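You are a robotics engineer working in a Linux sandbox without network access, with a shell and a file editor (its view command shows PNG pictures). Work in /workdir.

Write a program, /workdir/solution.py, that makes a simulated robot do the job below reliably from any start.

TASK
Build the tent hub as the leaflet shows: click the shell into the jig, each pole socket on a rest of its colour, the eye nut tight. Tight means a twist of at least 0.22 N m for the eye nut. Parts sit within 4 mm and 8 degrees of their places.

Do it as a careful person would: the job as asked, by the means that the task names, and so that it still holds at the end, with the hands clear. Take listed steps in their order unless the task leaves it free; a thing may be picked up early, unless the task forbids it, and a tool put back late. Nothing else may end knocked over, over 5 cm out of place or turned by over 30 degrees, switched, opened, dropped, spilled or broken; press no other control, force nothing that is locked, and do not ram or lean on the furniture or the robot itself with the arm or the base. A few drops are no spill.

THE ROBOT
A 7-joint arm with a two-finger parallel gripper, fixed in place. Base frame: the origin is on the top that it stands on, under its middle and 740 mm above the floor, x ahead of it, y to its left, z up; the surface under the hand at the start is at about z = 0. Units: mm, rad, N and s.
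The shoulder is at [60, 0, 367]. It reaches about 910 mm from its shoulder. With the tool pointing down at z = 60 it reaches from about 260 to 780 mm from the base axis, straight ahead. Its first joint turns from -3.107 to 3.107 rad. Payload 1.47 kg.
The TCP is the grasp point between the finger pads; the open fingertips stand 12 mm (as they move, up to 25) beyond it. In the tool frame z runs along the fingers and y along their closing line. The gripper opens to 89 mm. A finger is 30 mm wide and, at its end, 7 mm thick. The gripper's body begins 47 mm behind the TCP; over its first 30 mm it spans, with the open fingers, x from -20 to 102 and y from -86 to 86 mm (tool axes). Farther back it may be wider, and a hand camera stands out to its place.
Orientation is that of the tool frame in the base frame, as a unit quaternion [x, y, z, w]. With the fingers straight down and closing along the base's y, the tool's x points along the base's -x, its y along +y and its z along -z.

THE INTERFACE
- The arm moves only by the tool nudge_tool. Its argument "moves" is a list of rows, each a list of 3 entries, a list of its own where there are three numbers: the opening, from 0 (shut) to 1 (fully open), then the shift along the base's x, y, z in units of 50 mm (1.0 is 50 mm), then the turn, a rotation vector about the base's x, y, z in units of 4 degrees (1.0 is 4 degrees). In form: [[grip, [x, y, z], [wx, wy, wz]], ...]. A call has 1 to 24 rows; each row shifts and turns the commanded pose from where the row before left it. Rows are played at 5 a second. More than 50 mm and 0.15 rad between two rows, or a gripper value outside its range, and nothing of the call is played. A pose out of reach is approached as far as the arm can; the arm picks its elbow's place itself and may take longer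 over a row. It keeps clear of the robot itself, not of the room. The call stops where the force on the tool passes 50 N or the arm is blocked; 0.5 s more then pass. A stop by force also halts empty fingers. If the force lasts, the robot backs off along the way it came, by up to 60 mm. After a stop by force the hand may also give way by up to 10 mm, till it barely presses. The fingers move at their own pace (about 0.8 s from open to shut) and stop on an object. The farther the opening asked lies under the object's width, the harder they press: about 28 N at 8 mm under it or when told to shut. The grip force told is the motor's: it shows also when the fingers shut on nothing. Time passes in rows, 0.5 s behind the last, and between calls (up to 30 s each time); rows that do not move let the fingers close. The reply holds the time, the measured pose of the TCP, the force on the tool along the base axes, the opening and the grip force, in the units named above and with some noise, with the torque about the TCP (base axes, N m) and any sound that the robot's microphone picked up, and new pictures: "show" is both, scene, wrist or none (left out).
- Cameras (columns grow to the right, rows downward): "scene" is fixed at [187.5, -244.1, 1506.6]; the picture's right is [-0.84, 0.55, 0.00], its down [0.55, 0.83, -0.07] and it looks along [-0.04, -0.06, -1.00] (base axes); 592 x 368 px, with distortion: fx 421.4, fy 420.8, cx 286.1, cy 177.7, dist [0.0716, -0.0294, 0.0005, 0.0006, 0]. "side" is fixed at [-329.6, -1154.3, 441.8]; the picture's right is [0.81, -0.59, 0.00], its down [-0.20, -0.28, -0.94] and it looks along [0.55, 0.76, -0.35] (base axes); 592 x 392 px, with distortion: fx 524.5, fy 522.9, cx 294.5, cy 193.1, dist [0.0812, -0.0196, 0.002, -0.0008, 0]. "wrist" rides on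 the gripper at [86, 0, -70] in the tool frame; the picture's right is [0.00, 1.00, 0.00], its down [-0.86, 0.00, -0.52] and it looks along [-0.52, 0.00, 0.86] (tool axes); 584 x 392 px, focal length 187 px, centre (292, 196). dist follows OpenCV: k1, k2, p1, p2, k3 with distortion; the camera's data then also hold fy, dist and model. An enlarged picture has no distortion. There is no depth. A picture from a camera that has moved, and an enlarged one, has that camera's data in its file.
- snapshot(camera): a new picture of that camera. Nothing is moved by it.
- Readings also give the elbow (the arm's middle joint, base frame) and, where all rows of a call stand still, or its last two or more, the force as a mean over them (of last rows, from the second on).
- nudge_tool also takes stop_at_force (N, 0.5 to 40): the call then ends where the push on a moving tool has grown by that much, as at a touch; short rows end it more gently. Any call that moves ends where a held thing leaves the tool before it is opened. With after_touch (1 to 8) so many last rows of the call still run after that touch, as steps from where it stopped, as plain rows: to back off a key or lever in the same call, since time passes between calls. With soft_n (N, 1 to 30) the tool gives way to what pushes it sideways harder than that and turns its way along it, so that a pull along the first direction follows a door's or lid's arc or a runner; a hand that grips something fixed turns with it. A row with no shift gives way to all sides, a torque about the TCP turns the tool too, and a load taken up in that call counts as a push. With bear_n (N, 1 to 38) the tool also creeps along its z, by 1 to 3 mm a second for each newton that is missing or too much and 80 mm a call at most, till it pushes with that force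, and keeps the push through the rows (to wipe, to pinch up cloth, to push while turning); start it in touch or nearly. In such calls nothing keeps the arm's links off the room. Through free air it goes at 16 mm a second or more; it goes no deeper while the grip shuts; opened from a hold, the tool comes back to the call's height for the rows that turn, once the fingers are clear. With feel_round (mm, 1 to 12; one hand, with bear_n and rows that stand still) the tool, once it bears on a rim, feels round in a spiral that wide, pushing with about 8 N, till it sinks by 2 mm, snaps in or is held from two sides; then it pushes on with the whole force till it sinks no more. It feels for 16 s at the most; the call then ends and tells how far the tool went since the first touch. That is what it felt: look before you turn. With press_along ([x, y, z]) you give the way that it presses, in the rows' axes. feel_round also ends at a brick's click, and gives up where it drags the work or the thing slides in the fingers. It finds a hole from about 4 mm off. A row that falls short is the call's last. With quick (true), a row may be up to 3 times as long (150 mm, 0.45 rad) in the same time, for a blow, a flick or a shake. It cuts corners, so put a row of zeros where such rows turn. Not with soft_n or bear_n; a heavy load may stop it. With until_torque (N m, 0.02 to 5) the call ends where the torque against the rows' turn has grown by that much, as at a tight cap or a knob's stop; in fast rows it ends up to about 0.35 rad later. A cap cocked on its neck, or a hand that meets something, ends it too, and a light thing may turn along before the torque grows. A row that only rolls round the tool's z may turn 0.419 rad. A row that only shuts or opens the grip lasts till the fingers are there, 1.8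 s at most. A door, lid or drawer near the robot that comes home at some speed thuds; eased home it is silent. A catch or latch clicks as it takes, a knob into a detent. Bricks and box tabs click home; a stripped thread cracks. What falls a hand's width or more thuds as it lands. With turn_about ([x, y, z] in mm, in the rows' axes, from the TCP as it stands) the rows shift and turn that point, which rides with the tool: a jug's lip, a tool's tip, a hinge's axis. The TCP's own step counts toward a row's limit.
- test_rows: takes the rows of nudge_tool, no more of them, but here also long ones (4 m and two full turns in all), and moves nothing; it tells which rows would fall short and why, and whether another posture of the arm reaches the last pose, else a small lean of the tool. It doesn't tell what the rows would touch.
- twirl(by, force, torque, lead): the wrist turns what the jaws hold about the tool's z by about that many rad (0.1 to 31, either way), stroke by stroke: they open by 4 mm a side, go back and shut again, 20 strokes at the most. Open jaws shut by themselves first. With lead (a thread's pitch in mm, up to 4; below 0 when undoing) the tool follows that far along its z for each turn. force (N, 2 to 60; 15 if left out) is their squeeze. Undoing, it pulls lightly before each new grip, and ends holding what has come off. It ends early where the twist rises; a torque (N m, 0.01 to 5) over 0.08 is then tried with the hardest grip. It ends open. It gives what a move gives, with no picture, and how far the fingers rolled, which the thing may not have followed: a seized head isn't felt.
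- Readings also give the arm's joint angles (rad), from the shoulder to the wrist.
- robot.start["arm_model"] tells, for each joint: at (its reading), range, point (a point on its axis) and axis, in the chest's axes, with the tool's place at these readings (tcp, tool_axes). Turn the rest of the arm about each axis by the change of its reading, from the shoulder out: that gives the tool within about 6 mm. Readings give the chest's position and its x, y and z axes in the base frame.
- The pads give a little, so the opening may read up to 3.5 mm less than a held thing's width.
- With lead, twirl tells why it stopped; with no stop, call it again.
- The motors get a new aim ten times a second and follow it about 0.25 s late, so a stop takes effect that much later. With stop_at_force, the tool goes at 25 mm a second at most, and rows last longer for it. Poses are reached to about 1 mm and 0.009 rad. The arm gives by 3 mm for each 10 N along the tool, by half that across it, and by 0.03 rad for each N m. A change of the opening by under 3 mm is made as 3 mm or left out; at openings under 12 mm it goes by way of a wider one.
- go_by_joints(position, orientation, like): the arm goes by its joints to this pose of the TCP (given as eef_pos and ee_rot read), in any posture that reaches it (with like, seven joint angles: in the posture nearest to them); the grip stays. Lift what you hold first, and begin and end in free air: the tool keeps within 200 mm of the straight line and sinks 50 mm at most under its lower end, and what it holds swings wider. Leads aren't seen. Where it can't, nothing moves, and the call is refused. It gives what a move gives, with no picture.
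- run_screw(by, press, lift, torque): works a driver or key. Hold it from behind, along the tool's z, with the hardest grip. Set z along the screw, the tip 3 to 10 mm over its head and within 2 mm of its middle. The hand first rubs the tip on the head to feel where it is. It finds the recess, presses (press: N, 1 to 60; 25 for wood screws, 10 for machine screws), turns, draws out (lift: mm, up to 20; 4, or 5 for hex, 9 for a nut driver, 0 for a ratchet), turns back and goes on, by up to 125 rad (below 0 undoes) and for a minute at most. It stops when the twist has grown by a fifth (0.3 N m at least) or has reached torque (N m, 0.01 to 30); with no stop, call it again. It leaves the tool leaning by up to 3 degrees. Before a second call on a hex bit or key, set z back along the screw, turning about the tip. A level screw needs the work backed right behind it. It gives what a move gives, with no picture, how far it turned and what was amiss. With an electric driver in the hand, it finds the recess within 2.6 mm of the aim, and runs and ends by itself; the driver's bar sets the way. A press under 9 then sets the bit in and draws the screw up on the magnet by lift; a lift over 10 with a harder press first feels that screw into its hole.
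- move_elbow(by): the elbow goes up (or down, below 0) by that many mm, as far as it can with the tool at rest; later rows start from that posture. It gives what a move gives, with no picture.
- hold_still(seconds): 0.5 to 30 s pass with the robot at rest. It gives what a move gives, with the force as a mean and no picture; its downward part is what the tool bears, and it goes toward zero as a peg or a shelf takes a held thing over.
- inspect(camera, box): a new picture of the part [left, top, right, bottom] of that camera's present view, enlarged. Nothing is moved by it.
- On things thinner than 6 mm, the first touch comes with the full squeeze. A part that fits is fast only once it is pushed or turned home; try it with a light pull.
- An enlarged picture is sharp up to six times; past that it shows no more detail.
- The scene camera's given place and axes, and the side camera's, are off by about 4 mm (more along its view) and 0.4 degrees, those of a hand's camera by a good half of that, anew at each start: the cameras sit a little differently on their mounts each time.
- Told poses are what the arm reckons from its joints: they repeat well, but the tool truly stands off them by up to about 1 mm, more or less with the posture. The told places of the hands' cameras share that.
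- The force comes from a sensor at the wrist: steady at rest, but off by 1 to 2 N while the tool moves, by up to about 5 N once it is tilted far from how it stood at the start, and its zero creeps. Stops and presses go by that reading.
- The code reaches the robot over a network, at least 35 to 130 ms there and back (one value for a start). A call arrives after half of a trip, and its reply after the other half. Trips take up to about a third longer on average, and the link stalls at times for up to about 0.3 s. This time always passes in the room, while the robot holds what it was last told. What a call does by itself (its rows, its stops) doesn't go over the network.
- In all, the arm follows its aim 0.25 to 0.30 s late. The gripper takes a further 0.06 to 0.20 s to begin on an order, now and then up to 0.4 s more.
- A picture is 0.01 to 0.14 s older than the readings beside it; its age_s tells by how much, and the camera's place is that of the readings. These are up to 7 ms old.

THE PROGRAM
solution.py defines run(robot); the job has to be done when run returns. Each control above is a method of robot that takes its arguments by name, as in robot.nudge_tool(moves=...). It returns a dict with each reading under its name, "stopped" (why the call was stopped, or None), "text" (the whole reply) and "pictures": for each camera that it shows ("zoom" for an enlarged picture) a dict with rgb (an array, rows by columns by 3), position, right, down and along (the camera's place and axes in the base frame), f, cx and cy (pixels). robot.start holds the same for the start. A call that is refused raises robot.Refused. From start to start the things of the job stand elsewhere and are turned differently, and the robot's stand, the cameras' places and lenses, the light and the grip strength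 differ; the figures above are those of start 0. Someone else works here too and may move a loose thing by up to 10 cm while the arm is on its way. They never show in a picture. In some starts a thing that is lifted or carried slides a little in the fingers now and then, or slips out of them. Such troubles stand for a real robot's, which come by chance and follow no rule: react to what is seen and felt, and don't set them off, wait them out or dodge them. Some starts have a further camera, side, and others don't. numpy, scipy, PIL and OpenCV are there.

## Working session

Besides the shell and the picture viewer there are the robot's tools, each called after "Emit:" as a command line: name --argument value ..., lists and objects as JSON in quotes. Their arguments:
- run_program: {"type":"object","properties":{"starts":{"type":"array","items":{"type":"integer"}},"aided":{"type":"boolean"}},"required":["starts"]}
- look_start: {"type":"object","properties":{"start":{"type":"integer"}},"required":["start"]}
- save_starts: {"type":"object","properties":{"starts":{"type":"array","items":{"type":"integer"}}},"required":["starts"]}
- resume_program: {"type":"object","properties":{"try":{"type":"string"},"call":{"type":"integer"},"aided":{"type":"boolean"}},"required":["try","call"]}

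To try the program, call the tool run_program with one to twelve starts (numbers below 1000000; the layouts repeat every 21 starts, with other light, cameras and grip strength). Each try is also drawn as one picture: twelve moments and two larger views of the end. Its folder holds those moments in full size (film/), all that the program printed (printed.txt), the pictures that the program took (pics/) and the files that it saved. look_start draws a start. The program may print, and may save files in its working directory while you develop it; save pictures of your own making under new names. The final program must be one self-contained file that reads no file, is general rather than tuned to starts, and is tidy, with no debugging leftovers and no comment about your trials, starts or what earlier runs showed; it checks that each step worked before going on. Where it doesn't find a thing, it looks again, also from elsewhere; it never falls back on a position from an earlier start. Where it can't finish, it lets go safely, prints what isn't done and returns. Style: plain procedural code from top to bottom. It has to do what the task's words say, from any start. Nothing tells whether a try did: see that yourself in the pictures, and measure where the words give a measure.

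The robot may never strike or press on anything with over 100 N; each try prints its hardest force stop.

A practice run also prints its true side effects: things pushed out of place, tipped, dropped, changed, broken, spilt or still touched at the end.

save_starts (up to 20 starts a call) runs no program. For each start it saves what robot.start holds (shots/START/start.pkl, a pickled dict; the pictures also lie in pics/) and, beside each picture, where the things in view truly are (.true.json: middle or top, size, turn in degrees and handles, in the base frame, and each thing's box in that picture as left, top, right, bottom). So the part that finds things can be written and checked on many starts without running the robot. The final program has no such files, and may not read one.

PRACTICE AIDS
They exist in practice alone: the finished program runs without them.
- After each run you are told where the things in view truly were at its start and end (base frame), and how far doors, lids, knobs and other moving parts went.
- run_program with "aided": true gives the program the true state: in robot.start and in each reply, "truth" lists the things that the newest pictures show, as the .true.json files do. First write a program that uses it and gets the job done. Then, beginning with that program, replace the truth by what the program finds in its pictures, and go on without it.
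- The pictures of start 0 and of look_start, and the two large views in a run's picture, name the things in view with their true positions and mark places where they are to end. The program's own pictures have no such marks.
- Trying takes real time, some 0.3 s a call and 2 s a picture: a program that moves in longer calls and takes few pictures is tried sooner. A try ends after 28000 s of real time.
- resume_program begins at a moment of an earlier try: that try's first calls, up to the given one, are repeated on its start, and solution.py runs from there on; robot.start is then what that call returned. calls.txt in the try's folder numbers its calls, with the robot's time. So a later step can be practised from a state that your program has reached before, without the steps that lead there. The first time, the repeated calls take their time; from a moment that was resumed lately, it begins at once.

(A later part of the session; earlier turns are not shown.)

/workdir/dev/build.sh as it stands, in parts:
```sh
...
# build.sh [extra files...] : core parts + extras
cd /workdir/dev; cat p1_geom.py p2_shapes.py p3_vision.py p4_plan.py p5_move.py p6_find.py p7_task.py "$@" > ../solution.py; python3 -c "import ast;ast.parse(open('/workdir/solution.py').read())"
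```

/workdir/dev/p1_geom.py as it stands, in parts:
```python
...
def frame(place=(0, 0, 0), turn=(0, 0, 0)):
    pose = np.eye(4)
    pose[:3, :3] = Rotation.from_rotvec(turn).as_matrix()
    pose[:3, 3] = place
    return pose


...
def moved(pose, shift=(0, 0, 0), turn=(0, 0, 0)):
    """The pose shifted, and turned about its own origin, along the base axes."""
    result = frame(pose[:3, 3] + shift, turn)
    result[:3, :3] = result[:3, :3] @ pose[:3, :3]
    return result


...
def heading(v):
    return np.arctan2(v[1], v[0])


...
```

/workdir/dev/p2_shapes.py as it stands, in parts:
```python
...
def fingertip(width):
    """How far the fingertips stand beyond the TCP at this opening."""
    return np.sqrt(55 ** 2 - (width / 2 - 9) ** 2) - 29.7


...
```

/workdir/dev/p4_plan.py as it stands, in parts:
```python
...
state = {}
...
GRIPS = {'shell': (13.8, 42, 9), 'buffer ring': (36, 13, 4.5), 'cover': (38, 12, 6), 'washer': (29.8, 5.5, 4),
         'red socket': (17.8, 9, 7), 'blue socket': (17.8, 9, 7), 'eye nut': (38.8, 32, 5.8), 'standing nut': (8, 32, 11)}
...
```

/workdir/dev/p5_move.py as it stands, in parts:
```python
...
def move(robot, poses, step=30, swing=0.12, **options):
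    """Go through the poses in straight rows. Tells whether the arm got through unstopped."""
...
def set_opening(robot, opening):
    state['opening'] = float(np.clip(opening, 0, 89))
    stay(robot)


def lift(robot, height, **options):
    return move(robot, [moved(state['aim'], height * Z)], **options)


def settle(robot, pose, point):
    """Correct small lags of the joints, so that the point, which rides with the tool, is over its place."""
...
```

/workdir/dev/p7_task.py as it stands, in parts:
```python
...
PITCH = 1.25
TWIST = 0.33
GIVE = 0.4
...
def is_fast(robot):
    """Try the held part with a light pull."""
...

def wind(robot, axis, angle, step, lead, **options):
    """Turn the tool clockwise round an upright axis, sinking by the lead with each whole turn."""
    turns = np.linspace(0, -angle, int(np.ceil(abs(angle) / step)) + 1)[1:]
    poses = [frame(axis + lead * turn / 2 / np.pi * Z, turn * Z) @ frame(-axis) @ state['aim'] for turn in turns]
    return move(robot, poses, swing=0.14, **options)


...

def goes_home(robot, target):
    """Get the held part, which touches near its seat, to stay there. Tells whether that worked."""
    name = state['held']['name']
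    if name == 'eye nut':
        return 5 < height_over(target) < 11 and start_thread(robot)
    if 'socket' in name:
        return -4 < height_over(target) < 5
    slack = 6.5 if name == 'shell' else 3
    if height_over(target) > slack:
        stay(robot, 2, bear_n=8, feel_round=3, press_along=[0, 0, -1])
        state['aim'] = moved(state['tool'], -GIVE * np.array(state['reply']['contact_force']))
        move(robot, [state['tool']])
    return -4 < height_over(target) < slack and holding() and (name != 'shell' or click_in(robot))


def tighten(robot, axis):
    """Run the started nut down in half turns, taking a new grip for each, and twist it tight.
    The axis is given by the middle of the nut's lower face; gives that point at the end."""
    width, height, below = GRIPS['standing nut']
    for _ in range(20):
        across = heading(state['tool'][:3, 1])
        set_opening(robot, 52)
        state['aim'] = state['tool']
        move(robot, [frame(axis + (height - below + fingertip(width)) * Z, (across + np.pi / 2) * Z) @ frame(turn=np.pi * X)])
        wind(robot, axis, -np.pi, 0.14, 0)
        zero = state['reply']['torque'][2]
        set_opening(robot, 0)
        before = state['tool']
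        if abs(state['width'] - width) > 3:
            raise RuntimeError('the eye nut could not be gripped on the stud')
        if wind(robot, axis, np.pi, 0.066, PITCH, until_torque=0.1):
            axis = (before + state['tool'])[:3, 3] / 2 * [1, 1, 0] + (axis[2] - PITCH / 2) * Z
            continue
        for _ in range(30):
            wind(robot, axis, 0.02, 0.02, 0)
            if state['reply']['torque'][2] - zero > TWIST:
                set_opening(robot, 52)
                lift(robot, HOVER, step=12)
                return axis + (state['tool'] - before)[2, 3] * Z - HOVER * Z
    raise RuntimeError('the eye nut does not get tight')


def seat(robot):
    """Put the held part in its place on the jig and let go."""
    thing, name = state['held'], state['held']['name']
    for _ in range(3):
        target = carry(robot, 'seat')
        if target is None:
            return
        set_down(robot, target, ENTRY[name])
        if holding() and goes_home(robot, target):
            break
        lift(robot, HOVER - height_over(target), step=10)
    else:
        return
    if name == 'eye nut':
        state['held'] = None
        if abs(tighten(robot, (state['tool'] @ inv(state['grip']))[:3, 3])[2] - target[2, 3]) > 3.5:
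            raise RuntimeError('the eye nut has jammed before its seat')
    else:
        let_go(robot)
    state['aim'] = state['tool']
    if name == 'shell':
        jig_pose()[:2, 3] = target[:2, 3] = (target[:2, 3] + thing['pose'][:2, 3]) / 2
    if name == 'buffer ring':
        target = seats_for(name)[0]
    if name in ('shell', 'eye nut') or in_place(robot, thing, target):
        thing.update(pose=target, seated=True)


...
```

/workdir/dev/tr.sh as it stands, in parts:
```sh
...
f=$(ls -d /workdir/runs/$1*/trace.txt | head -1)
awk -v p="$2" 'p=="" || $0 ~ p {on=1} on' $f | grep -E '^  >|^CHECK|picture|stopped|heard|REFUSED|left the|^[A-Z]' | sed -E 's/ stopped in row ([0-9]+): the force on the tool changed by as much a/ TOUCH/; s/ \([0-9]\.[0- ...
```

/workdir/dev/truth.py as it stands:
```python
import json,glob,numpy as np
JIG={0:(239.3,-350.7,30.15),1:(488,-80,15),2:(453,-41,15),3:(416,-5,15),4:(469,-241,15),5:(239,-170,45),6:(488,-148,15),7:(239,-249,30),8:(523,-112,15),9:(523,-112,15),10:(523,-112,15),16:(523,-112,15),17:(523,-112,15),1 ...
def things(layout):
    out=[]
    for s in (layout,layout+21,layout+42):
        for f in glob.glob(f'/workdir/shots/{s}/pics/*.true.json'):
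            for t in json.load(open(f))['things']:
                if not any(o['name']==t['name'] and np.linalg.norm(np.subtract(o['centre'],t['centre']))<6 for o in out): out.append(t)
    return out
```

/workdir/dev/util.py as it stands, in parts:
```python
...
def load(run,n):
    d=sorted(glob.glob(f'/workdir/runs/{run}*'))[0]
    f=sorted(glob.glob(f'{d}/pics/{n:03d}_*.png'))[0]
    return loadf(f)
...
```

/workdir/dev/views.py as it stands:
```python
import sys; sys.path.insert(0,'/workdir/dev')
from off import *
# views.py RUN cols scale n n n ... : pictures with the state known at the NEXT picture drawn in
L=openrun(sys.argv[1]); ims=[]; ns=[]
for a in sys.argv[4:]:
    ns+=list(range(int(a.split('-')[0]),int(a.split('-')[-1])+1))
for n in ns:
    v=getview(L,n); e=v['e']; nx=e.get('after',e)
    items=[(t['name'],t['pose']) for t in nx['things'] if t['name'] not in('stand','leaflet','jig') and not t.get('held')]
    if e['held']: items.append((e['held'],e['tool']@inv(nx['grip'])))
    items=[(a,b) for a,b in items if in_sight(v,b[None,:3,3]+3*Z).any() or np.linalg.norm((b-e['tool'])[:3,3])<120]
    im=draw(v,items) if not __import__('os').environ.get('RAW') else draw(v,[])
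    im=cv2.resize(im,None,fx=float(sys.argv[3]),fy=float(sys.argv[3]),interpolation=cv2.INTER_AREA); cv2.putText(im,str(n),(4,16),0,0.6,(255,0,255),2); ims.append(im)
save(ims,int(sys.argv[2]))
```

```bash
cd /workdir; python3 dev/views.py 027_start0 3 0.8 82-84; ls runs/027_start0 | head -30; cat runs/027_start0/printed.txt; grep -E "in_place|set_down|heard" runs/027_start0/trace.txt | cut -c1-200
```

```text
calls.txt
cameras.pkl
cp112.pkl
cp121.pkl
cp138.pkl
cp156.pkl
cp174.pkl
cp192.pkl
cp227.pkl
cp248.pkl
cp266.pkl
cp283.pkl
cp29.pkl
cp301.pkl
cp310.pkl
cp324.pkl
cp334.pkl
cp350.pkl
cp365.pkl
cp383.pkl
cp47.pkl
cp66.pkl
cp82.pkl
cp97.pkl
film
film.png
log.pkl
pics
printed.txt
solution.py
Stopped: the eye nut could not be set down. Not done: eye nut.
  > set_down left 2.1 part [ 239.6 -350.9    6.3] tilt 0.2 yaw 30.2 target [ 239.1 -350.4    4.2] tilt 0.0 yaw 30.4 (0.0s)
43 nudge 13 {'stop_at_force': 28} t103 [ 237.5 -347.5   63.9] F [-1.9, 6.3, 22.4] T 0.01 w 14.1 27.7   heard: snap
  > set_down left 22.4 part [ 239.6 -351.1   49.1] tilt 0.1 yaw 30.3 target [ 239.5 -351.1   26.7] tilt 0.0 yaw 30.4 (0.0s)
  > in_place buffer ring True q 0.77 off [ 0.1 -0.3  0. ] turn [ 0.1  0.2 -0. ] (0.0s)
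  > set_down left 1.1 part [ 179.5 -385.8   27.1] tilt 88.5 yaw -149.5 target [ 180. -386.   26.] tilt 88.5 yaw -149.6 (0.0s)
  > in_place red socket True q 0.53 off [ 0.1 -0.2 -0. ] turn [-0.2  0.3  0.1] (0.0s)
  > set_down left 0.4 part [  89.8 -491.     9.4] tilt 90.0 yaw 160.0 target [  89.7 -491.     9. ] tilt 90.0 yaw 160.0 (0.0s)
  > set_down left 1.7 part [ 179.3 -316.9   27.6] tilt 88.5 yaw 150.2 target [ 179.4 -317.    26. ] tilt 88.5 yaw 150.4 (0.0s)
  > in_place red socket True q 0.43 off [-0.6  0.4  0. ] turn [0.2 0.3 0.4] (0.0s)
  > set_down left 1.1 part [ 239.5 -282.2   27.1] tilt 88.5 yaw 90.7 target [ 238.9 -282.1   26. ] tilt 88.5 yaw 90.4 (0.0s)
  > in_place blue socket True q 0.45 off [ 0.3 -0.1  0. ] turn [0.3 0.  1. ] (0.0s)
  > set_down left 1.4 part [ 298.9 -316.    27.4] tilt 88.3 yaw 30.6 target [ 299.  -316.1   26. ] tilt 88.5 yaw 30.4 (0.0s)
  > in_place blue socket True q 0.43 off [0.4 0.7 0. ] turn [ 0.2 -0.3  0.6] (0.0s)
  > set_down left 5.2 part [ 299.6 -385.7   31.2] tilt 88.5 yaw -29.6 target [ 299.5 -385.1   26. ] tilt 88.5 yaw -29.6 (0.0s)
  > set_down left 5.1 part [ 299.5 -385.7   31.1] tilt 88.6 yaw -29.4 target [ 299.5 -385.1   26. ] tilt 88.5 yaw -29.6 (0.0s)
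  > set_down left 5.0 part [ 299.9 -385.8   31. ] tilt 88.6 yaw -29.3 target [ 299.5 -385.1   26. ] tilt 88.5 yaw -29.6 (0.0s)
  > in_place blue socket True q 0.51 off [-1.5  0.6  0. ] turn [ 0.   0.1 -0.1] (0.0s)
  > set_down left 2.0 part [ 239.4 -420.    27.9] tilt 88.3 yaw -89.5 target [ 240.  -420.1   26. ] tilt 88.5 yaw -89.6 (0.0s)
  > in_place blue socket True q 0.61 off [ 0.2 -0.   0. ] turn [-0.9 -0.  -0.1] (0.0s)
  > set_down left 0.1 part [ 239.4 -351.2   36.3] tilt 0.2 yaw 60.5 target [ 239.5 -351.1   36.2] tilt 0.0 yaw 60.4 (0.0s)
  > in_place cover True q 0.62 off [0.3 0.  0. ] turn [ 0.2 -0.1  0. ] (0.1s)
  > set_down left 0.1 part [ 239.7 -351.5   53.8] tilt 0.2 yaw 15.4 target [ 239.5 -351.1   53.7] tilt 0.0 yaw 15.4 (0.0s)
  > in_place washer True q 0.64 off [ 0.1 -0.2  0. ] turn [ 0.1  0.1 -0. ] (0.0s)
  > set_down left 0.0 part [ -10.2 -609.6   15. ] tilt 76.0 yaw 90.0 target [ -10.1 -609.3   15. ] tilt 76.0 yaw 90.0 (0.0s)
  > set_down left -0.1 part [  40.1 -538.1    1.1] tilt 6.2 yaw -139.8 target [  39.8 -537.7    1.3] tilt 6.0 yaw -140.0 (0.0s)
  > set_down left 12.1 part [ 239.6 -350.5   73.5] tilt 0.2 yaw 75.3 target [ 239.5 -351.1   61.4] tilt 0.0 yaw 75.4 (0.0s)
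398 nudge 5  t677 [ 240.  -351.1  165.7] F [-0.1, -0.8, -0.8] T 0.0 w 8.0 28.0   heard: pop
  > set_down left 13.1 part [ 239.1 -350.6   74.5] tilt 0.2 yaw 75.3 target [ 239.5 -351.1   61.4] tilt 0.0 yaw 75.4 (0.0s)
  > set_down left 16.4 part [ 240.1 -350.9   77.8] tilt 0.1 yaw 75.4 target [ 239.5 -351.1   61.4] tilt 0.0 yaw 75.4 (0.0s)
```

View /workdir/pics/a.png

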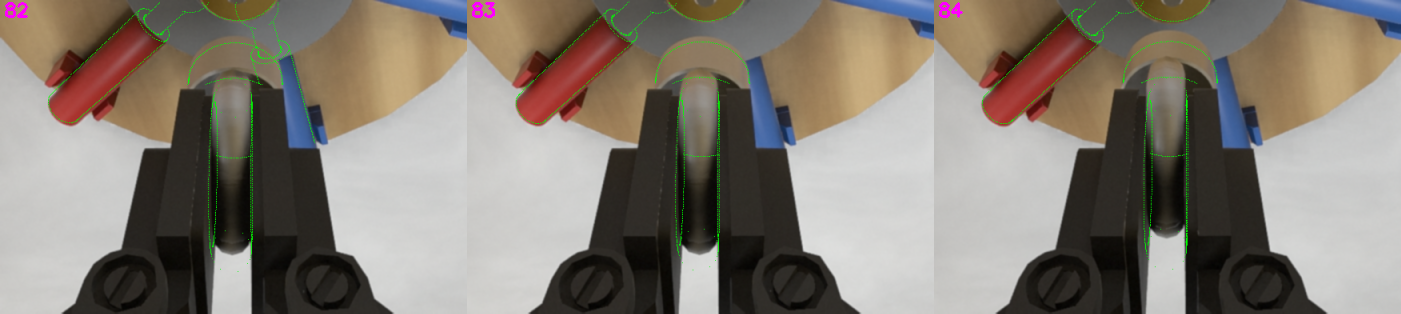

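```bash
cd /workdir/dev; cat off.py views.py sub.py t_plan.py; cat /tmp/tp.sh; nproc; grep -h "examine_held" ../runs/02[67]*/trace.txt | cut -c18-170 | awk '{print}' | sed -E 's/ \([0-9]\.[0-9]s\)//' | head -90
```

```text
import sys,time,pickle,json,glob; sys.path.insert(0,'/workdir/dev')
from util import load,loadf,save
from truth import things as true_things, JIG
for f in ('p1_geom','p2_shapes','p3_vision','p4_plan','p5_move','p6_find','tr'): exec(compile(open(f'/workdir/dev/{f}.py').read(),f,'exec'))
np.set_printoptions(precision=2, suppress=True, linewidth=200)
def draw(v,items,gamma=0.8,im=None):
    im=(255*(v['rgb']/255.)**gamma).astype(np.uint8) if im is None else im
    for name,pose in items:
        P,uv,_=edges_of(v,name,pose,2*pixel_size(v,middle_of(name,pose))); uv=uv[in_sight(v,P)].round().astype(int)
        im[uv[:,1],uv[:,0]]=(0,255,0)
    return im
def openrun(run):
    d=sorted(glob.glob(f'/workdir/runs/{run}*'))[0]
    L=pickle.load(open(glob.glob(d+'/**/log.pkl',recursive=True)[0],'rb'))
    L['files']=sorted(glob.glob(d+'/pics/*zoom*.png'))[-len(L['log']):]; L['start']=int(d.split('start')[-1].split('_')[0]); return L
def getview(L,n,final=True):
    e=L['log'][n]; p=loadf(L['files'][n]); fix=L['state']['fix'][e['camera']] if final else e['fix']
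    v=view_of(p,axes_of(p)@fix,[(MODELS[t['name']]['shape'],t['pose']) for t in e['things'] if t['name'] in('stand','leaflet')]+[(hand_shape(e['width'])[1:],e['tool'])])
    v['e']=e; return v
import sys; sys.path.insert(0,'/workdir/dev')
from off import *
# views.py RUN cols scale n n n ... : pictures with the state known at the NEXT picture drawn in
L=openrun(sys.argv[1]); ims=[]; ns=[]
for a in sys.argv[4:]:
    ns+=list(range(int(a.split('-')[0]),int(a.split('-')[-1])+1))
for n in ns:
    v=getview(L,n); e=v['e']; nx=e.get('after',e)
    items=[(t['name'],t['pose']) for t in nx['things'] if t['name'] not in('stand','leaflet','jig') and not t.get('held')]
    if e['held']: items.append((e['held'],e['tool']@inv(nx['grip'])))
    items=[(a,b) for a,b in items if in_sight(v,b[None,:3,3]+3*Z).any() or np.linalg.norm((b-e['tool'])[:3,3])<120]
    im=draw(v,items) if not __import__('os').environ.get('RAW') else draw(v,[])
    im=cv2.resize(im,None,fx=float(sys.argv[3]),fy=float(sys.argv[3]),interpolation=cv2.INTER_AREA); cv2.putText(im,str(n),(4,16),0,0.6,(255,0,255),2); ims.append(im)
save(ims,int(sys.argv[2]))
def sub(p,a,b):
    p='/workdir/dev/'+p; s=open(p).read(); assert s.count(a)==1,(p,s.count(a),a); open(p,'w').write(s.replace(a,b))
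import sys,time,pickle; sys.path.insert(0,'/workdir/dev')
from truth import *
for f in ('p1_geom','p2_shapes','p3_vision','p4_plan'): exec(compile(open(f'/workdir/dev/{f}.py').read(),f,'exec'))
exec(open('/workdir/dev/tr.py').read())
def setup(L):
    s=pickle.load(open(f'/workdir/shots/{L}/start.pkl','rb'))
    state.update(arm=s['arm_model'],chest=frame(s['chest position']),refused=[],held=None,width=60)
    state['things']=[dict(name='jig',pose=frame([*JIG[L][:2],0],JIG[L][2]*DEG*Z))]+[from_truth(t) for t in things(L)]+[dict(name='stand',pose=np.eye(4))]
    lf=things_named('leaflet')[0]['pose']; jig=state['things'][0]['pose']
    d=[(jig[:3,:3]@around(a))@lf[:3,1] for a in SIXTHS]; o=np.argsort(d)
    state['rests']=['red socket' if i in o[:2] else 'blue socket' for i in range(6)]
    state['table']=[t['pose'][:3,3] for t in state['things'] if t['name'] in GRIPS]
def desc(p,j): return 'tilt %2.0f roll %3.0f j %s'%(np.degrees(np.arccos(-p[2,2])),np.degrees(np.arcsin(p[2,1])),np.array2string(j,precision=2,suppress_small=True))
def go(goal,j,load):
    r=route(goal,j,load)
    if r is None: print('      NO ROUTE')
    else:
        if len(r[1])>2 or r[2][0][2,3]>200: print('      route legs %d h %.0f'%(len(r[1]),r[2][0][2,3]),'held' if state['held'] else '')
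    state.update(tool=goal,joints=j)
if __name__=='__main__':
  for L in map(int,sys.argv[1:]):
    setup(L); print('LAYOUT',L)
    p=state['things'][0]['pose'][:3,3]; a=heading(p-SHOULDER); state['tool']=frame(p+200*Z,a*Z)@frame(turn=np.pi*X); state['joints']=postures(state['tool'][None])[0][0]
    for name in ['shell','buffer ring','red socket','blue socket','cover','washer','eye nut']:
        for attempt in range(12):
            left=[t for t in things_named(name) if not t.get('seated')]
            if not left: break
            t0=time.time()
            for errand in ('stand' if name=='eye nut' else 'seat','shift'):
                plan,t=min(((plan_pick(t,errand),t) for t in left),key=lambda x:x[0][0])
                if plan[0]<(14 if errand!='shift' and not t.get('shifted') else 1e9): break
            cost,pose,j,op=plan
            if pose is None:
                p=plan_push(t)
                if p is None: print('  ',name,'NONE',t['pose'][:3,3].round()); break
                d=(p[2]-p[0])[:3,3]; print('  %-11s push'%name,t['pose'][:3,3].round(),unit(d).round(2),'z %.0f'%p[0][2,3],desc(p[0],p[1])); t['pose']=moved(t['pose'],50*unit(d)); continue
            grip=inv(t['pose'])@pose; ch=set_down_choices(GRIPS[kind_of(t)][0],grip,targets_for(t,errand))[0]
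            print('  %-11s %s r=%3.0f c %4.1f op %2.0f'%(name,errand,radius(pose[:3,3]),cost,op-GRIPS[name][0]),desc(pose,j),'| tilt %.0f cost %.1f  %.1fs'%(np.degrees(np.arccos(-(ch[1]@grip)[2,2])),ch[0],time.time()-t0))
            state['held']=None; state['width']=op; go(moved(pose,55*Z),j,np.zeros((1,3))); state['held']=t; state['tool']=moved(pose,35*Z); state['width']=GRIPS[name][0]
            go(moved(ch[1]@grip,50*Z),ch[2],put(inv(grip),corners_of(name)))
            t['pose']=ch[1].copy(); state['held']=None
            if name=='buffer ring' and errand=='seat': t['pose'][2,3]=16
            if errand!='shift': t['seated']=True
            else: t['shifted']=True
cd /workdir; export OMP_NUM_THREADS=1 OPENBLAS_NUM_THREADS=1
(python3 dev/t_plan.py 0 1 2 3 4 5 6 7 8 9 > /tmp/a.txt 2>&1 &  python3 dev/t_plan.py 10 11 12 13 14 15 16 17 18 19 > /tmp/b.txt 2>&1; wait); cat /tmp/a.txt /tmp/b.txt | awk '/LAYOUT|NONE|ROUTE|route|shift|stand|push|rror|File/ || ($0 ~ /op .. tilt (3[0-9]|[4-9][0-9])/)' | cut -c1-150
2
shell True [-10.3   0.1  61.6] change [0.1 0.1 0.1] turn [ 0.1 -0.1  0.1] q [0.53 0.58 0.58]
buffer ring True [-0.5  0.2 33.1] change [-0.2  0.2 -0.2] turn [0.1 0.1 0. ] q [0.68 0.7  0.63]
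red socket True [-6.1  0.3 20.9] change [-0.2  0.3  2.6] turn [-0.  -0.5 -0.2] q [0.42 0.63 0.65]
red socket True [51.2  0.1  2.6] change [-0.   0.1 -0.1] turn [-0.  -0.1 -0.1] q [0.54 0.55 0.47]
red socket True [ 5.2  0.2 18.4] change [-0.   0.2  0. ] turn [-0.  -0.  -0.2] q [0.57 0.61 0.61]
blue socket True [ 5.2  0.1 18. ] change [-0.   0.1 -0. ] turn [ 0.  -0.  -0.1] q [0.51 0.59 0.57]
blue socket True [ 5.1  0.2 17.6] change [-0.   0.2 -0. ] turn [-0.  -0.1 -0.1] q [0.55 0.61 0.62]
blue socket True [-10.3   0.1  18.5] change [0.  0.1 0. ] turn [ 0.  -0.1  0. ] q [0.59 0.62 0.62]
blue socket True [ 7.1  0.4 25. ] change [1.1 0.4 0.1] turn [-0.   1.  -0.2] q [0.53 0.68 0.41]
cover True [-0.1  0.1 31.3] change [ 0.   0.1 -0. ] turn [ 0.  -0.1 -0. ] q [0.58 0.61 0.61]
washer True [-0.1  0.2 27.4] change [-0.   0.2 -0. ] turn [ 0. -0. -0.] q [0.65 0.67 0.41]
eye nut True [-20.3   0.1  31.1] change [-0.1  0.1 -0.1] turn [ 0. -0. -0.] q [0.54 0.63 0.6 ]
shell True [ 0.2 -0.1 59.6] change [0.  0.  0.1] turn [ 0. -0. -0.] q [0.48 0.53 0.53]
buffer ring True [-20.2   0.1  31.2] change [0.1 0.1 0.1] turn [ 0.  -0.1  0. ] q [0.75 0.77 0.69]
red socket True [ 4.8  0.  18.7] change [0.  0.1 0.1] turn [-0.   0.1  0. ] q [0.58 0.59 0.59]
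red socket True [ 5.1  0.  18.7] change [-0.   0.1 -0. ] turn [-0.  -0.   0.1] q [0.61 0.64 0.49]
blue socket True [-4.5  0.1 18.2] change [-0.   0.1 -0. ] turn [-0.  -0.1  0. ] q [0.63 0.65 0.65]
blue socket True [ 4.9  0.  20.7] change [-0.   0.1 -0. ] turn [-0. -0.  0.] q [0.59 0.62 0.62]
blue socket True [ 6.9  0.  23.4] change [-0.   0.  -0.1] turn [-0.  0. -0.] q [0.68 0.73 0.31]
shell True [-0.1 -0.  58.7] change [ 0.  -0.   0.1] turn [-0. -0.  0.] q [0.49 0.56 0.57]
shell True [-0.1 -0.  58.7] change [-0.  0.  0.] turn [-0.  0.  0.] q [0.49 0.56 0.57]
buffer ring True [-2.1 -0.1 36.3] change [ 0.1 -0.1  0.1] turn [-0. -0. -0.] q [0.7  0.71 0.71]
red socket True [ 5.1 -0.  18.5] change [ 0. -0.  0.] turn [ 0.   0.  -0.3] q [0.59 0.62 0.61]
red socket True [ 5.1  0.  18.1] change [-0.  0. -0.] turn [-0.  -0.1 -0.2] q [0.53 0.58 0.61]
blue socket True [ 5.3 -0.  18.1] change [ 0.1 -0.   0. ] turn [ 0.   0.  -0.2] q [0.56 0.58 0.56]
blue socket True [ 5.1 -0.  18.3] change [-0. -0. -0.] turn [ 0.  -0.1 -0.2] q [0.56 0.63 0.63]
blue socket True [ 4.7 -0.  19. ] change [-0. -0. -0.] turn [ 0.  -0.  -0.3] q [0.59 0.64 0.49]
shell True [-4.5 -0.1 59.1] change [-0. -0.  0.] turn [ 0. -0. -0.] q [0.56 0.57 0.57]
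buffer ring True [ 0.2 -0.  33.2] change [-0.  -0.  -0.1] turn [-0. -0.  0.] q [0.63 0.65 0.46]
red socket True [-10.   -0.   18.5] change [ 0.1 -0.   0. ] turn [-0. -0. -0.] q [0.64 0.63 0.63]
red socket True [-3.7 -0.  25.7] change [ 0. -0. -0.] turn [-0. -0. -0.] q [0.59 0.6  0.52]
blue socket True [ 5.2 -0.  18.3] change [-0.1 -0.  -0.1] turn [ 0.  -0.1 -0.1] q [0.54 0.61 0.59]
blue socket True [-5.1 -0.  18.4] change [ 0. -0. -0.] turn [-0.  -0.1 -0.1] q [0.61 0.62 0.62]
blue socket True [ 4.8 -0.  18. ] change [-0.  -0.  -0.1] turn [ 0.  -0.1 -0.1] q [0.55 0.64 0.64]
shell True [-10.1   0.   60.4] change [0.1 0.1 0.1] turn [ 0.  -0.1  0. ] q [0.53 0.59 0.6 ]
buffer ring True [-0.4  0.1 33. ] change [-0.2  0.1 -0.1] turn [0.  0.1 0. ] q [0.73 0.74 0.66]
red socket True [-4.9  0.1 18.5] change [0.1 0.1 0.1] turn [-0.  -0.1 -0.2] q [0.61 0.65 0.65]
red socket True [45.2 -0.1 21.3] change [-0.  -0.1 -0. ] turn [ 0.  -0.  -0.2] q [0.52 0.55 0.59]
red socket True [ 4.9  0.1 18.6] change [-0.   0.1  0. ] turn [ 0.   0.  -0.3] q [0.55 0.62 0.62]
blue socket True [ 5.   0.1 18.2] change [0. 0. 0.] turn [ 0.  -0.  -0.2] q [0.47 0.57 0.56]
blue socket True [ 5.1  0.1 18.2] change [-0.   0.1 -0. ] turn [ 0.  -0.  -0.2] q [0.56 0.62 0.63]
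blue socket True [-9.9  0.2 18.7] change [0.  0.1 0.1] turn [-0.   0.  -0.1] q [0.59 0.63 0.63]
blue socket True [-9.8  0.2 18.8] change [0.  0.1 0.1] turn [-0.   0.  -0.1] q [0.61 0.63 0.64]
blue socket True [-9.8  0.3 18.8] change [0.  0.1 0. ] turn [-0.   0.  -0.1] q [0.63 0.63 0.63]
blue socket True [ 8.2  0.2 25.7] change [1.2 0.2 1.4] turn [-0.   0.3 -0.1] q [0.36 0.55 0.32]
cover True [-0.1  0.1 30.3] change [0.1 0.1 0.1] turn [-0. -0. -0.] q [0.59 0.6  0.6 ]
washer True [-0.3  0.1 26.5] change [-0.1  0.1 -0.1] turn [ 0. -0. -0.] q [0.69 0.71 0.4 ]
eye nut True [31.   0.2 10.8] change [0.1 0.2 0.1] turn [0.  0.  0.1] q [0.69 0.7  0.7 ]
eye nut True [11.5  0.2 40.6] change [0.1 0.1 0.1] turn [-0. -0.  0.] q [0.55 0.57 0.54]
eye nut True [ 0.4  0.1 46.4] change [0.  0.1 0. ] turn [-0.  0. -0.] q [0.47 0.53 0.57]
eye nut True [ 0.4  0.1 46.4] change [0. 0. 0.] turn [-0.  0. -0.] q [0.46 0.52 0.56]
eye nut True [ 0.4  0.2 46.4] change [0.  0.1 0. ] turn [-0.  0. -0.] q [0.47 0.45 0.54]
shell True [-0.7  0.1 58. ] change [0.1 0.  0.1] turn [ 0.  -0.1 -0. ] q [0.45 0.54 0.55]
buffer ring True [-20.3   0.1  30.8] change [ 0.8  0.1 -0.2] turn [ 0.1 -1.4  0.2] q [0.64 0.76 0.69]
buffer ring True [-20.3   0.1  30.7] change [-0.  -0.  -0.1] turn [-0.  0. -0.] q [0.75 0.76 0.7 ]
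buffer ring True [-20.3   0.1  30.7] change [ 0.1 -0.   0. ] turn [-0. -0. -0.] q [0.7  0.75 0.66]
buffer ring True [-20.2   0.1  30.8] change [0.1 0.  0. ] turn [ 0. -0.  0.] q [0.66 0.72 0.66]
buffer ring True [ 1.5  0.  31.4] change [ 1.8  0.  -2.3] turn [-0.   2.7 -0.1] q [0.52 0.61 0.69]
buffer ring True [ 1.5  0.1 31.4] change [-0.  0. -0.] turn [ 0. -0. -0.] q [0.69 0.7  0.6 ]
buffer ring True [ 0.2  0.  32.8] change [0.1 0.  0. ] turn [ 0.  -0.1 -0. ] q [0.66 0.68 0.66]
red socket True [ 4.1  0.  18. ] change [-0.  0. -0.] turn [-0.  -0.   0.1] q [0.6  0.63 0.63]
red socket True [ 4.1  0.1 18.4] change [-0.   0.1 -0. ] turn [-0.  -0.1  0. ] q [0.61 0.63 0.5 ]
blue socket True [ 5.4  0.  18.4] change [-0.  0. -0.] turn [-0.  -0.1  0. ] q [0.56 0.6  0.59]
blue socket True [-5.4  0.1 17.9] change [-0.1  0.1 -0. ] turn [-0.  0. -0.] q [0.64 0.64 0.64]
blue socket True [ 5.1  0.  20.8] change [-0.1  0.1 -0.1] turn [-0.  -0.   0.1] q [0.6  0.62 0.62]
blue socket True [ 1.3  0.  26.7] change [ 0.  0. -0.] turn [-0. -0. -0.] q [0.6  0.63 0.33]
cover True [-0.2  0.  30.7] change [-0.1  0.   0. ] turn [0. 0. 0.] q [0.59 0.6  0.59]
washer True [-0.3  0.1 27.5] change [0.1 0.1 0.1] turn [ 0. -0.  0.] q [0.67 0.69 0.45]
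eye nut True [12.5  0.2 41.1] change [1.1 0.  0.3] turn [-0.   0.5 -0.1] q [0.39 0.59 0.42]
eye nut True [-0.7 -0.1 46.2] change [-0. -0. -0.] turn [-0.1 -0.   0. ] q [0.56 0.55 0.56]
shell True [-0.2 -0.2 58.4] change [-0.  -0.1  0. ] turn [-0.  0. -0.] q [0.51 0.54 0.4 ]
buffer ring True [ 0.1 -0.1 33.1] change [-0.  -0.  -0.1] turn [-0.  -0.1 -0. ] q [0.63 0.67 0.49]
red socket True [-10.   -0.1  21.7] change [ 0.1 -0.1  0.1] turn [ 0.  -0.1 -0.1] q [0.61 0.62 0.61]
shell True [-0.2  0.  58. ] change [0.  0.  0.1] turn [0. 0. 0.] q [0.49 0.53 0.39]
buffer ring True [-0.2 -0.  32.7] change [-0.1  0.  -0.1] turn [-0. -0. -0.] q [0.68 0.7  0.49]
red socket True [-10.4  -0.   17.8] change [-0.1 -0.  -0.1] turn [ 0. -0. -0.] q [0.64 0.65 0.65]
red socket True [-3.9 -0.1 24.5] change [-0.  -0.1 -0. ] turn [ 0. -0.  0.] q [0.61 0.62 0.52]
blue socket True [ 4.7  0.  18.5] change [-0.1 -0.  -0. ] turn [ 0.   0.  -0.2] q [0.61 0.64 0.64]
blue socket True [-4.9 -0.  17.9] change [-0.1 -0.  -0.1] turn [ 0.  -0.1 -0. ] q [0.64 0.64 0.64]
blue socket True [ 4.7 -0.1 18.6] change [-0.  -0.  -0.1] turn [-0.  -0.1  0. ] q [0.54 0.61 0.58]
blue socket True [-6.1  0.  18.8] change [-0.1  0.  -0.1] turn [0. 0. 0.] q [0.63 0.64 0.64]
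cover True [-18.6  -0.   29.4] change [ 0. -0. -0.] turn [0. 0. 0.] q [0.59 0.61 0.61]
washer True [-1.1 -0.  28. ] change [-0.1 -0.  -0.1] turn [-0.  0. -0.] q [0.71 0.72 0.64]
eye nut True [-18.2   0.   34.1] change [-0.6  0.  -0.4] turn [-0.   0.3 -0.2] q [0.38 0.57 0.4 ]
eye nut True [ 0.  -0.  46.6] change [-0. -0.  0.] turn [-0. -0.  0.] q [0.56 0.57 0.51]
```

```bash
cd /workdir/dev; cp -r /workdir/dev /workdir/dev_027; python3 - <<'E'
import re
s=open('p7_task.py').read()
a=s.index('def wind('); b=s.index('def goes_home(')
s=s[:a]+'''def wind(robot, angle, swing, **options):
    """Turn the gripped nut down its thread, giving way to what pushes the hand. Tells whether it ran freely."""
    count = int(np.ceil(angle / 0.8))
    for _ in range(count):
        give = GIVE * np.clip(np.array(state['reply']['contact_force']) - 1.5 * Z, -2.5, 2.5)
        turn = -angle / count * Z
        if not move(robot, [moved(state['aim'], give + PITCH * turn / 2 / np.pi, turn)], swing=swing, **options):
            return False
    return True


def start_thread(robot):
    """Turn the nut, lightly pressed on the stud. Tells whether the thread has caught."""
    lift(robot, -1)
    wind(robot, 2.2 - state['joints'][6], 0.14, until_torque=0.15)
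    return is_fast(robot)


'''+s[b:]
a=s.index('def tighten('); b=s.index('def seat(')
s=s[:a]+'''def regrip_nut(robot, axis):
    """Let go of the nut on the stud, turn the hand back by half a turn and grip it anew."""
    width, height, below = GRIPS['standing nut']
    set_opening(robot, 52)
    pose = frame(axis + (height - below + fingertip(width)) * Z, (heading(state['tool'][:3, 1]) - np.pi / 2) * Z) @ frame(turn=np.pi * Y)
    move(robot, [moved(pose, turn=turn * Z) for turn in np.linspace(0, np.pi, 4)], swing=0.14)
    settle(robot, state['aim'], state['aim'][:3, 3])
    set_opening(robot, 0)
    if abs(state['width'] - width) > 3:
        raise RuntimeError('the eye nut could not be gripped on the stud')


def tighten(robot, axis):
    """Run the started nut down in half turns and twist it tight. The axis is given by the middle of
    the nut's lower face; gives that point at the end."""
    for _ in range(24):
        if state['joints'][6] > 0.4:
            regrip_nut(robot, axis)
        before, first, zero = state['tool'], state['joints'][6], state['reply']['torque'][2]
        if wind(robot, np.pi if first < -0.5 else 2.2 - first, 0.066, until_torque=0.1):
            if first < -0.5:
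                axis[:2] = (before + state['tool'])[:2, 3] / 2
        else:
            for _ in range(30):
                if state['reply']['torque'][2] - zero < TWIST:
                    wind(robot, 0.02, 0.02)
        axis[2] -= PITCH * (state['joints'][6] - first) / 2 / np.pi
        if state['reply']['torque'][2] - zero >= TWIST:
            return axis
    raise RuntimeError('the eye nut does not get tight')


'''+s[b:]
open('p7_task.py','w').write(s)
E
python3 - <<'E'
import pickle
s=pickle.load(open('/workdir/shots/0/start.pkl','rb')); print(s['arm_model']['range'])
E
grep -n "heard" ../runs/027_start*/trace.txt | cut -c1-170; sed -n 1,40p x9.py
```

```text
[[-3.05433, 3.05433], [-2.02458, 2.05949], [-3.05433, 3.05433], [-0.05236, 3.15905], [-3.05433, 3.05433], [-1.65806, 3.10669], [-3.05433, 3.05433]]
../runs/027_start0/trace.txt:65:43 nudge 13 {'stop_at_force': 28} t103 [ 237.5 -347.5   63.9] F [-1.9, 6.3, 22.4] T 0.01 w 14.1 27.7   heard: snap
../runs/027_start0/trace.txt:644:398 nudge 5  t677 [ 240.  -351.1  165.7] F [-0.1, -0.8, -0.8] T 0.0 w 8.0 28.0   heard: pop
../runs/027_start12/trace.txt:63:43 nudge 13 {'stop_at_force': 28} t103 [ 454.6 -111.9   61.5] F [-6.4, 4.1, 23.4] T 0.01 w 14.1 27.9   heard: snap
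../runs/027_start5/trace.txt:83:56 nudge 13 {'stop_at_force': 28} t122 [ 241.6 -170.4   62.8] F [-1.6, 1.0, 22.7] T -0.01 w 14.0 28.2   heard: snap
../runs/027_start6/trace.txt:66:45 nudge 18 {'stop_at_force': 38} t113 [ 488.3 -149.1   57.8] F [-11.9, 2.7, 27.3] T 0.01 w 13.6 27.9   heard: snap
../runs/027_start6/trace.txt:394:264 nudge 24 {'until_torque': 0.1} t505 [ 488.5 -148.8  113. ] F [-6.6, 0.5, 5.7] T 0.03 w 8.0 27.5   heard: pop

def wind(robot, axis, angle, step=0.14, lead=1.25, **options):
    turns = np.linspace(0, -angle, int(np.ceil(abs(angle) / step)) + 1)[1:]
    return move(robot, [frame(axis + lead * a / 2 / np.pi * Z, a * Z) @ frame(-axis) @ state['aim'] for a in turns], swing=0.419, **options)
def run(robot):
    RESUME(robot,'/workdir/runs/019_start1/cp283.pkl')
    lift(robot,-1)
    axis=(state['aim']@inv(state['grip']))[:3,3]
    wind(robot,axis,(1.57-state['joints'][6]))
    z=state['tool'][2,3]
    for k in range(18):
        y=state['tool'][:3,1]; z=state['tool'][2,3] if k==0 else z-0.625
        SAY('LEFT',(state['tool']@inv(state['grip']))[2,3]-61.4,axis,state['joints'][6],'aim-tool',(state['aim']-state['tool'])[:3,3])
        set_opening(robot,52)
        SAY('OPEN aim-tool',(state['aim']-state['tool'])[:3,3])
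        if k>2: state['aim']=state['tool']
        move(robot,[frame([*axis[:2],z],(heading(y)+np.pi/2)*Z)@frame(turn=np.pi*X)])
        wind(robot,axis,-np.pi,step=0.4,lead=0)
        set_opening(robot,0)
        before=state['tool']
        left=(state['tool']@inv(state['grip']))[2,3]-61.4
        if k<3: ok=wind(robot,axis,np.pi)
        elif left>1.5:
            ok=wind(robot,axis,np.pi,until_torque=0.1)
        else:
            CHECKPOINT(robot,'slow')
            for i in range(6):
                ok=wind(robot,axis,np.pi/6,step=0.03,until_torque=0.08)
                if not ok or abs(state['reply']['torque'][2])>0.08: ok=False; break
        if not ok: break
        axis[:2]=(before+state['tool'])[:2,3]/2
    CHECKPOINT(robot,'snug')
    for i in range(40):
        wind(robot,axis,0.02,lead=0); SAY('J7',state['joints'][6],heading(state['tool'][:3,1]))
        if abs(state['reply']['torque'][2])>0.33: break
    set_opening(robot,52); lift(robot,80)
```

```bash
cd /workdir/dev; cat tr.py; python3 - <<'E'
import json
for t in json.load(open('/workdir/shots/0/pics/000_scene.true.json'))[:30] if isinstance(json.load(open('/workdir/shots/0/pics/000_scene.true.json')),list) else []: 
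    if t['name'] in ('eye nut','hub shell','red pole socket'): print(t)
E
grep -A12 "CHECKPOINT handle buffer ring" ../runs/027_start12/trace.txt | head -5;  awk '/CHECKPOINT handle buffer ring/{n++} n==1' ../runs/027_start12/trace.txt | sed -E "s/ stopped in row ([0-9]+): the force on the tool changed by as much a/ TOUCH/; s/\{'bear_n.*\)\}/FEEL/" | cut -c1-260 | sed -n 12,42p
```

```text
TRUE_NAMES={'hub shell':'shell','hub cover':'cover','thick washer':'washer','red pole socket':'red socket','blue pole socket':'blue socket'}
def from_truth(t):
    n=TRUE_NAMES.get(t['name'],t['name']); c=np.array(t['centre'],float); yaw=t['yaw']*DEG; foot=t['foot_top_z'][0]
    if 'pole' in t['name']: pose=frame(c,yaw*Z)@frame(turn=90*DEG*Y)
    elif n=='leaflet': pose=frame(c*[1,1,0],yaw*Z)@frame([0,-96,0])
    elif n=='eye nut':
        pose=frame(c,yaw*Z)@frame(turn=t['tilt']*DEG*X)@frame(-26.5*Z)
    else: pose=frame([c[0],c[1],foot],yaw*Z)
    return dict(name=n,pose=pose)
CHECKPOINT handle buffer ring call 47
  > plan_pick buffer ring seat cost 7.7 [ 800.1 -365.8   37. ] tilt 42.0 yaw -30.0 op 48 (0.4s)
48 go_by   t113 [ 801.1 -365.1   95. ] F [-0.1, 0.6, 0.5] T -0.08 w 22.1 0.1 [-0.41  1.3  -0.08  1.   -0.02  0.12  0.14]  
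49 nudge 1  t114 [ 800.9 -365.4   94.5] F [-0.3, 0.4, 0.2] T -0.05 w 48.0 0.2   mean force: [-0.24, 0.47, 0.31]
50 picture 20 wrist zoom 3.4
55 nudge 4  t122 [ 801.5 -363.7   71.5] F [-0.5, 0.7, 0.3] T -0.06 w 33.9 8.5   
  > pick buffer ring seat True (1.1s)
56 nudge 2  t124 [ 801.3 -363.7  131.2] F [-0.5, 0.5, 0.3] T -0.06 w 33.9 8.2   
57 go_by   t126 [ 671.  -247.6  131.4] F [0.0, 0.5, 0.3] T -0.07 w 33.9 8.0 [-0.35  0.73 -0.05  2.02 -0.05 -0.34  0.09]  
58 go_by   t127 [ 448.9 -111.3  131.1] F [-0.3, 0.4, 0.2] T -0.07 w 33.9 8.4 [-0.29  0.41  0.    2.9  -0.02 -0.9  -0.01]  
59 nudge 1  t128 [ 448.5 -111.2  121.8] F [-0.3, 0.4, 0.2] T -0.07 w 33.9 8.7   
60 picture 21 wrist zoom 4.7
  > examine_held buffer ring True [-20.3   0.1  30.8] change [ 0.8  0.1 -0.2] turn [ 0.1 -1.4  0.2] q [0.64 0.76 0.69] (0.1s)
61 nudge 1  t129 [ 447.3 -110.8  120.8] F [-0.3, 0.3, 0.2] T -0.06 w 33.9 8.4   
62 nudge 2 {'stop_at_force': 8} t130 [ 447.7 -110.7  109. ] F [-0.3, 0.4, 0.2] T -0.07 w 33.9 8.6   
63 nudge 23 {'stop_at_force': 4} t133 [ 447.1 -111.    86.2] F [-0.7, 0.3, -0.1] T -0.06 w 35.2 11.6  stopped in row 13: the force on the tool changed by as much  
  > set_down left 23.0 part [ 451.9 -114.    49.7] tilt 0.3 yaw 14.7 target [ 452.4 -113.6   26.7] tilt 0.0 yaw 15.0 (0.0s)
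64 nudge 2 FEEL t144 [ 446.  -111.7   53.9] F [-0.2, 1.0, 0.9] T -0.05 w 35.2 11.6  stopped in row 2: it sank and bears again, or is held from t mean force: [-2.17, 0.11, 6.17] | the tool went since the first touch: [-1.3, -0.7, -0.1]
65 nudge 1  t145 [ 446.  -111.7   53.9] F [0.3, 1.1, 0.6] T -0.05 w 35.2 11.7   
66 nudge 7  t147 [ 445.2 -111.4  121.9] F [-0.4, 0.4, 0.4] T -0.07 w 35.2 12.1   
67 go_by   t148 [ 447.7 -110.4  120.6] F [-0.3, 0.4, 0.3] T -0.07 w 35.2 12.3 [-0.32  0.49  0.03  2.89 -0.01 -0.99 -0.03]  
68 picture 22 wrist zoom 4.7
  > examine_held buffer ring True [-20.3   0.1  30.7] change [-0.  -0.  -0.1] turn [-0.  0. -0.] q [0.75 0.76 0.7 ] (0.1s)
69 nudge 1  t149 [ 447.6 -110.5  120.6] F [-0.4, 0.3, 0.2] T -0.06 w 35.2 11.6   
70 nudge 2 {'stop_at_force': 8} t150 [ 447.7 -110.6  108.5] F [-0.4, 0.3, 0.4] T -0.05 w 35.2 11.5   
71 nudge 23 {'stop_at_force': 4} t153 [ 447.5 -111.1   85.7] F [-0.4, 0.1, 0.2] T -0.08 w 35.2 12.0  stopped in row 13: the force on the tool changed by as much  
  > set_down left 22.5 part [ 452.4 -114.    49.2] tilt 0.2 yaw 14.8 target [ 452.4 -113.6   26.7] tilt 0.0 yaw 15.0 (0.0s)
72 nudge 2 FEEL t166 [ 445.8 -110.4   52.8] F [-0.4, 0.3, 0.2] T -0.05 w 35.2 11.9  stopped in row 2: it sank and bears again, or is held from t mean force: [-0.75, 0.28, 6.6] | the tool went since the first touch: [-1.3, 0.8, -0.9]
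73 nudge 1  t167 [ 445.7 -110.6   52.8] F [-0.5, 0.4, 0.3] T -0.06 w 35.2 11.7   
74 nudge 7  t169 [ 444.8 -110.5  121.3] F [-0.4, 0.4, 0.2] T -0.06 w 35.2 11.9   
75 go_by   t170 [ 447.7 -111.2  120.8] F [-0.2, 0.5, 0.2] T -0.08 w 35.2 11.5 [-0.32  0.49  0.03  2.89 -0.02 -0.99 -0.02]  
76 picture 23 wrist zoom 4.7
  > examine_held buffer ring True [-20.3   0.1  30.7] change [ 0.1 -0.   0. ] turn [-0. -0. -0.] q [0.7  0.75 0.66] (0.1s)
77 nudge 1  t172 [ 447.6 -111.   120.5] F [-0.3, 0.4, 0.2] T -0.07 w 35.2 11.9   
78 nudge 2 {'stop_at_force': 8} t173 [ 447.6 -111.   109.3] F [-0.3, 0.4, 0.3] T -0.06 w 35.2 11.5   
79 nudge 23 {'stop_at_force': 4} t177 [ 446.9 -111.    70.6] F [-0.8, 0.2, 0.0] T -0.05 w 35.2 11.7  stopped in row 20: the force on the tool changed by as much  
```

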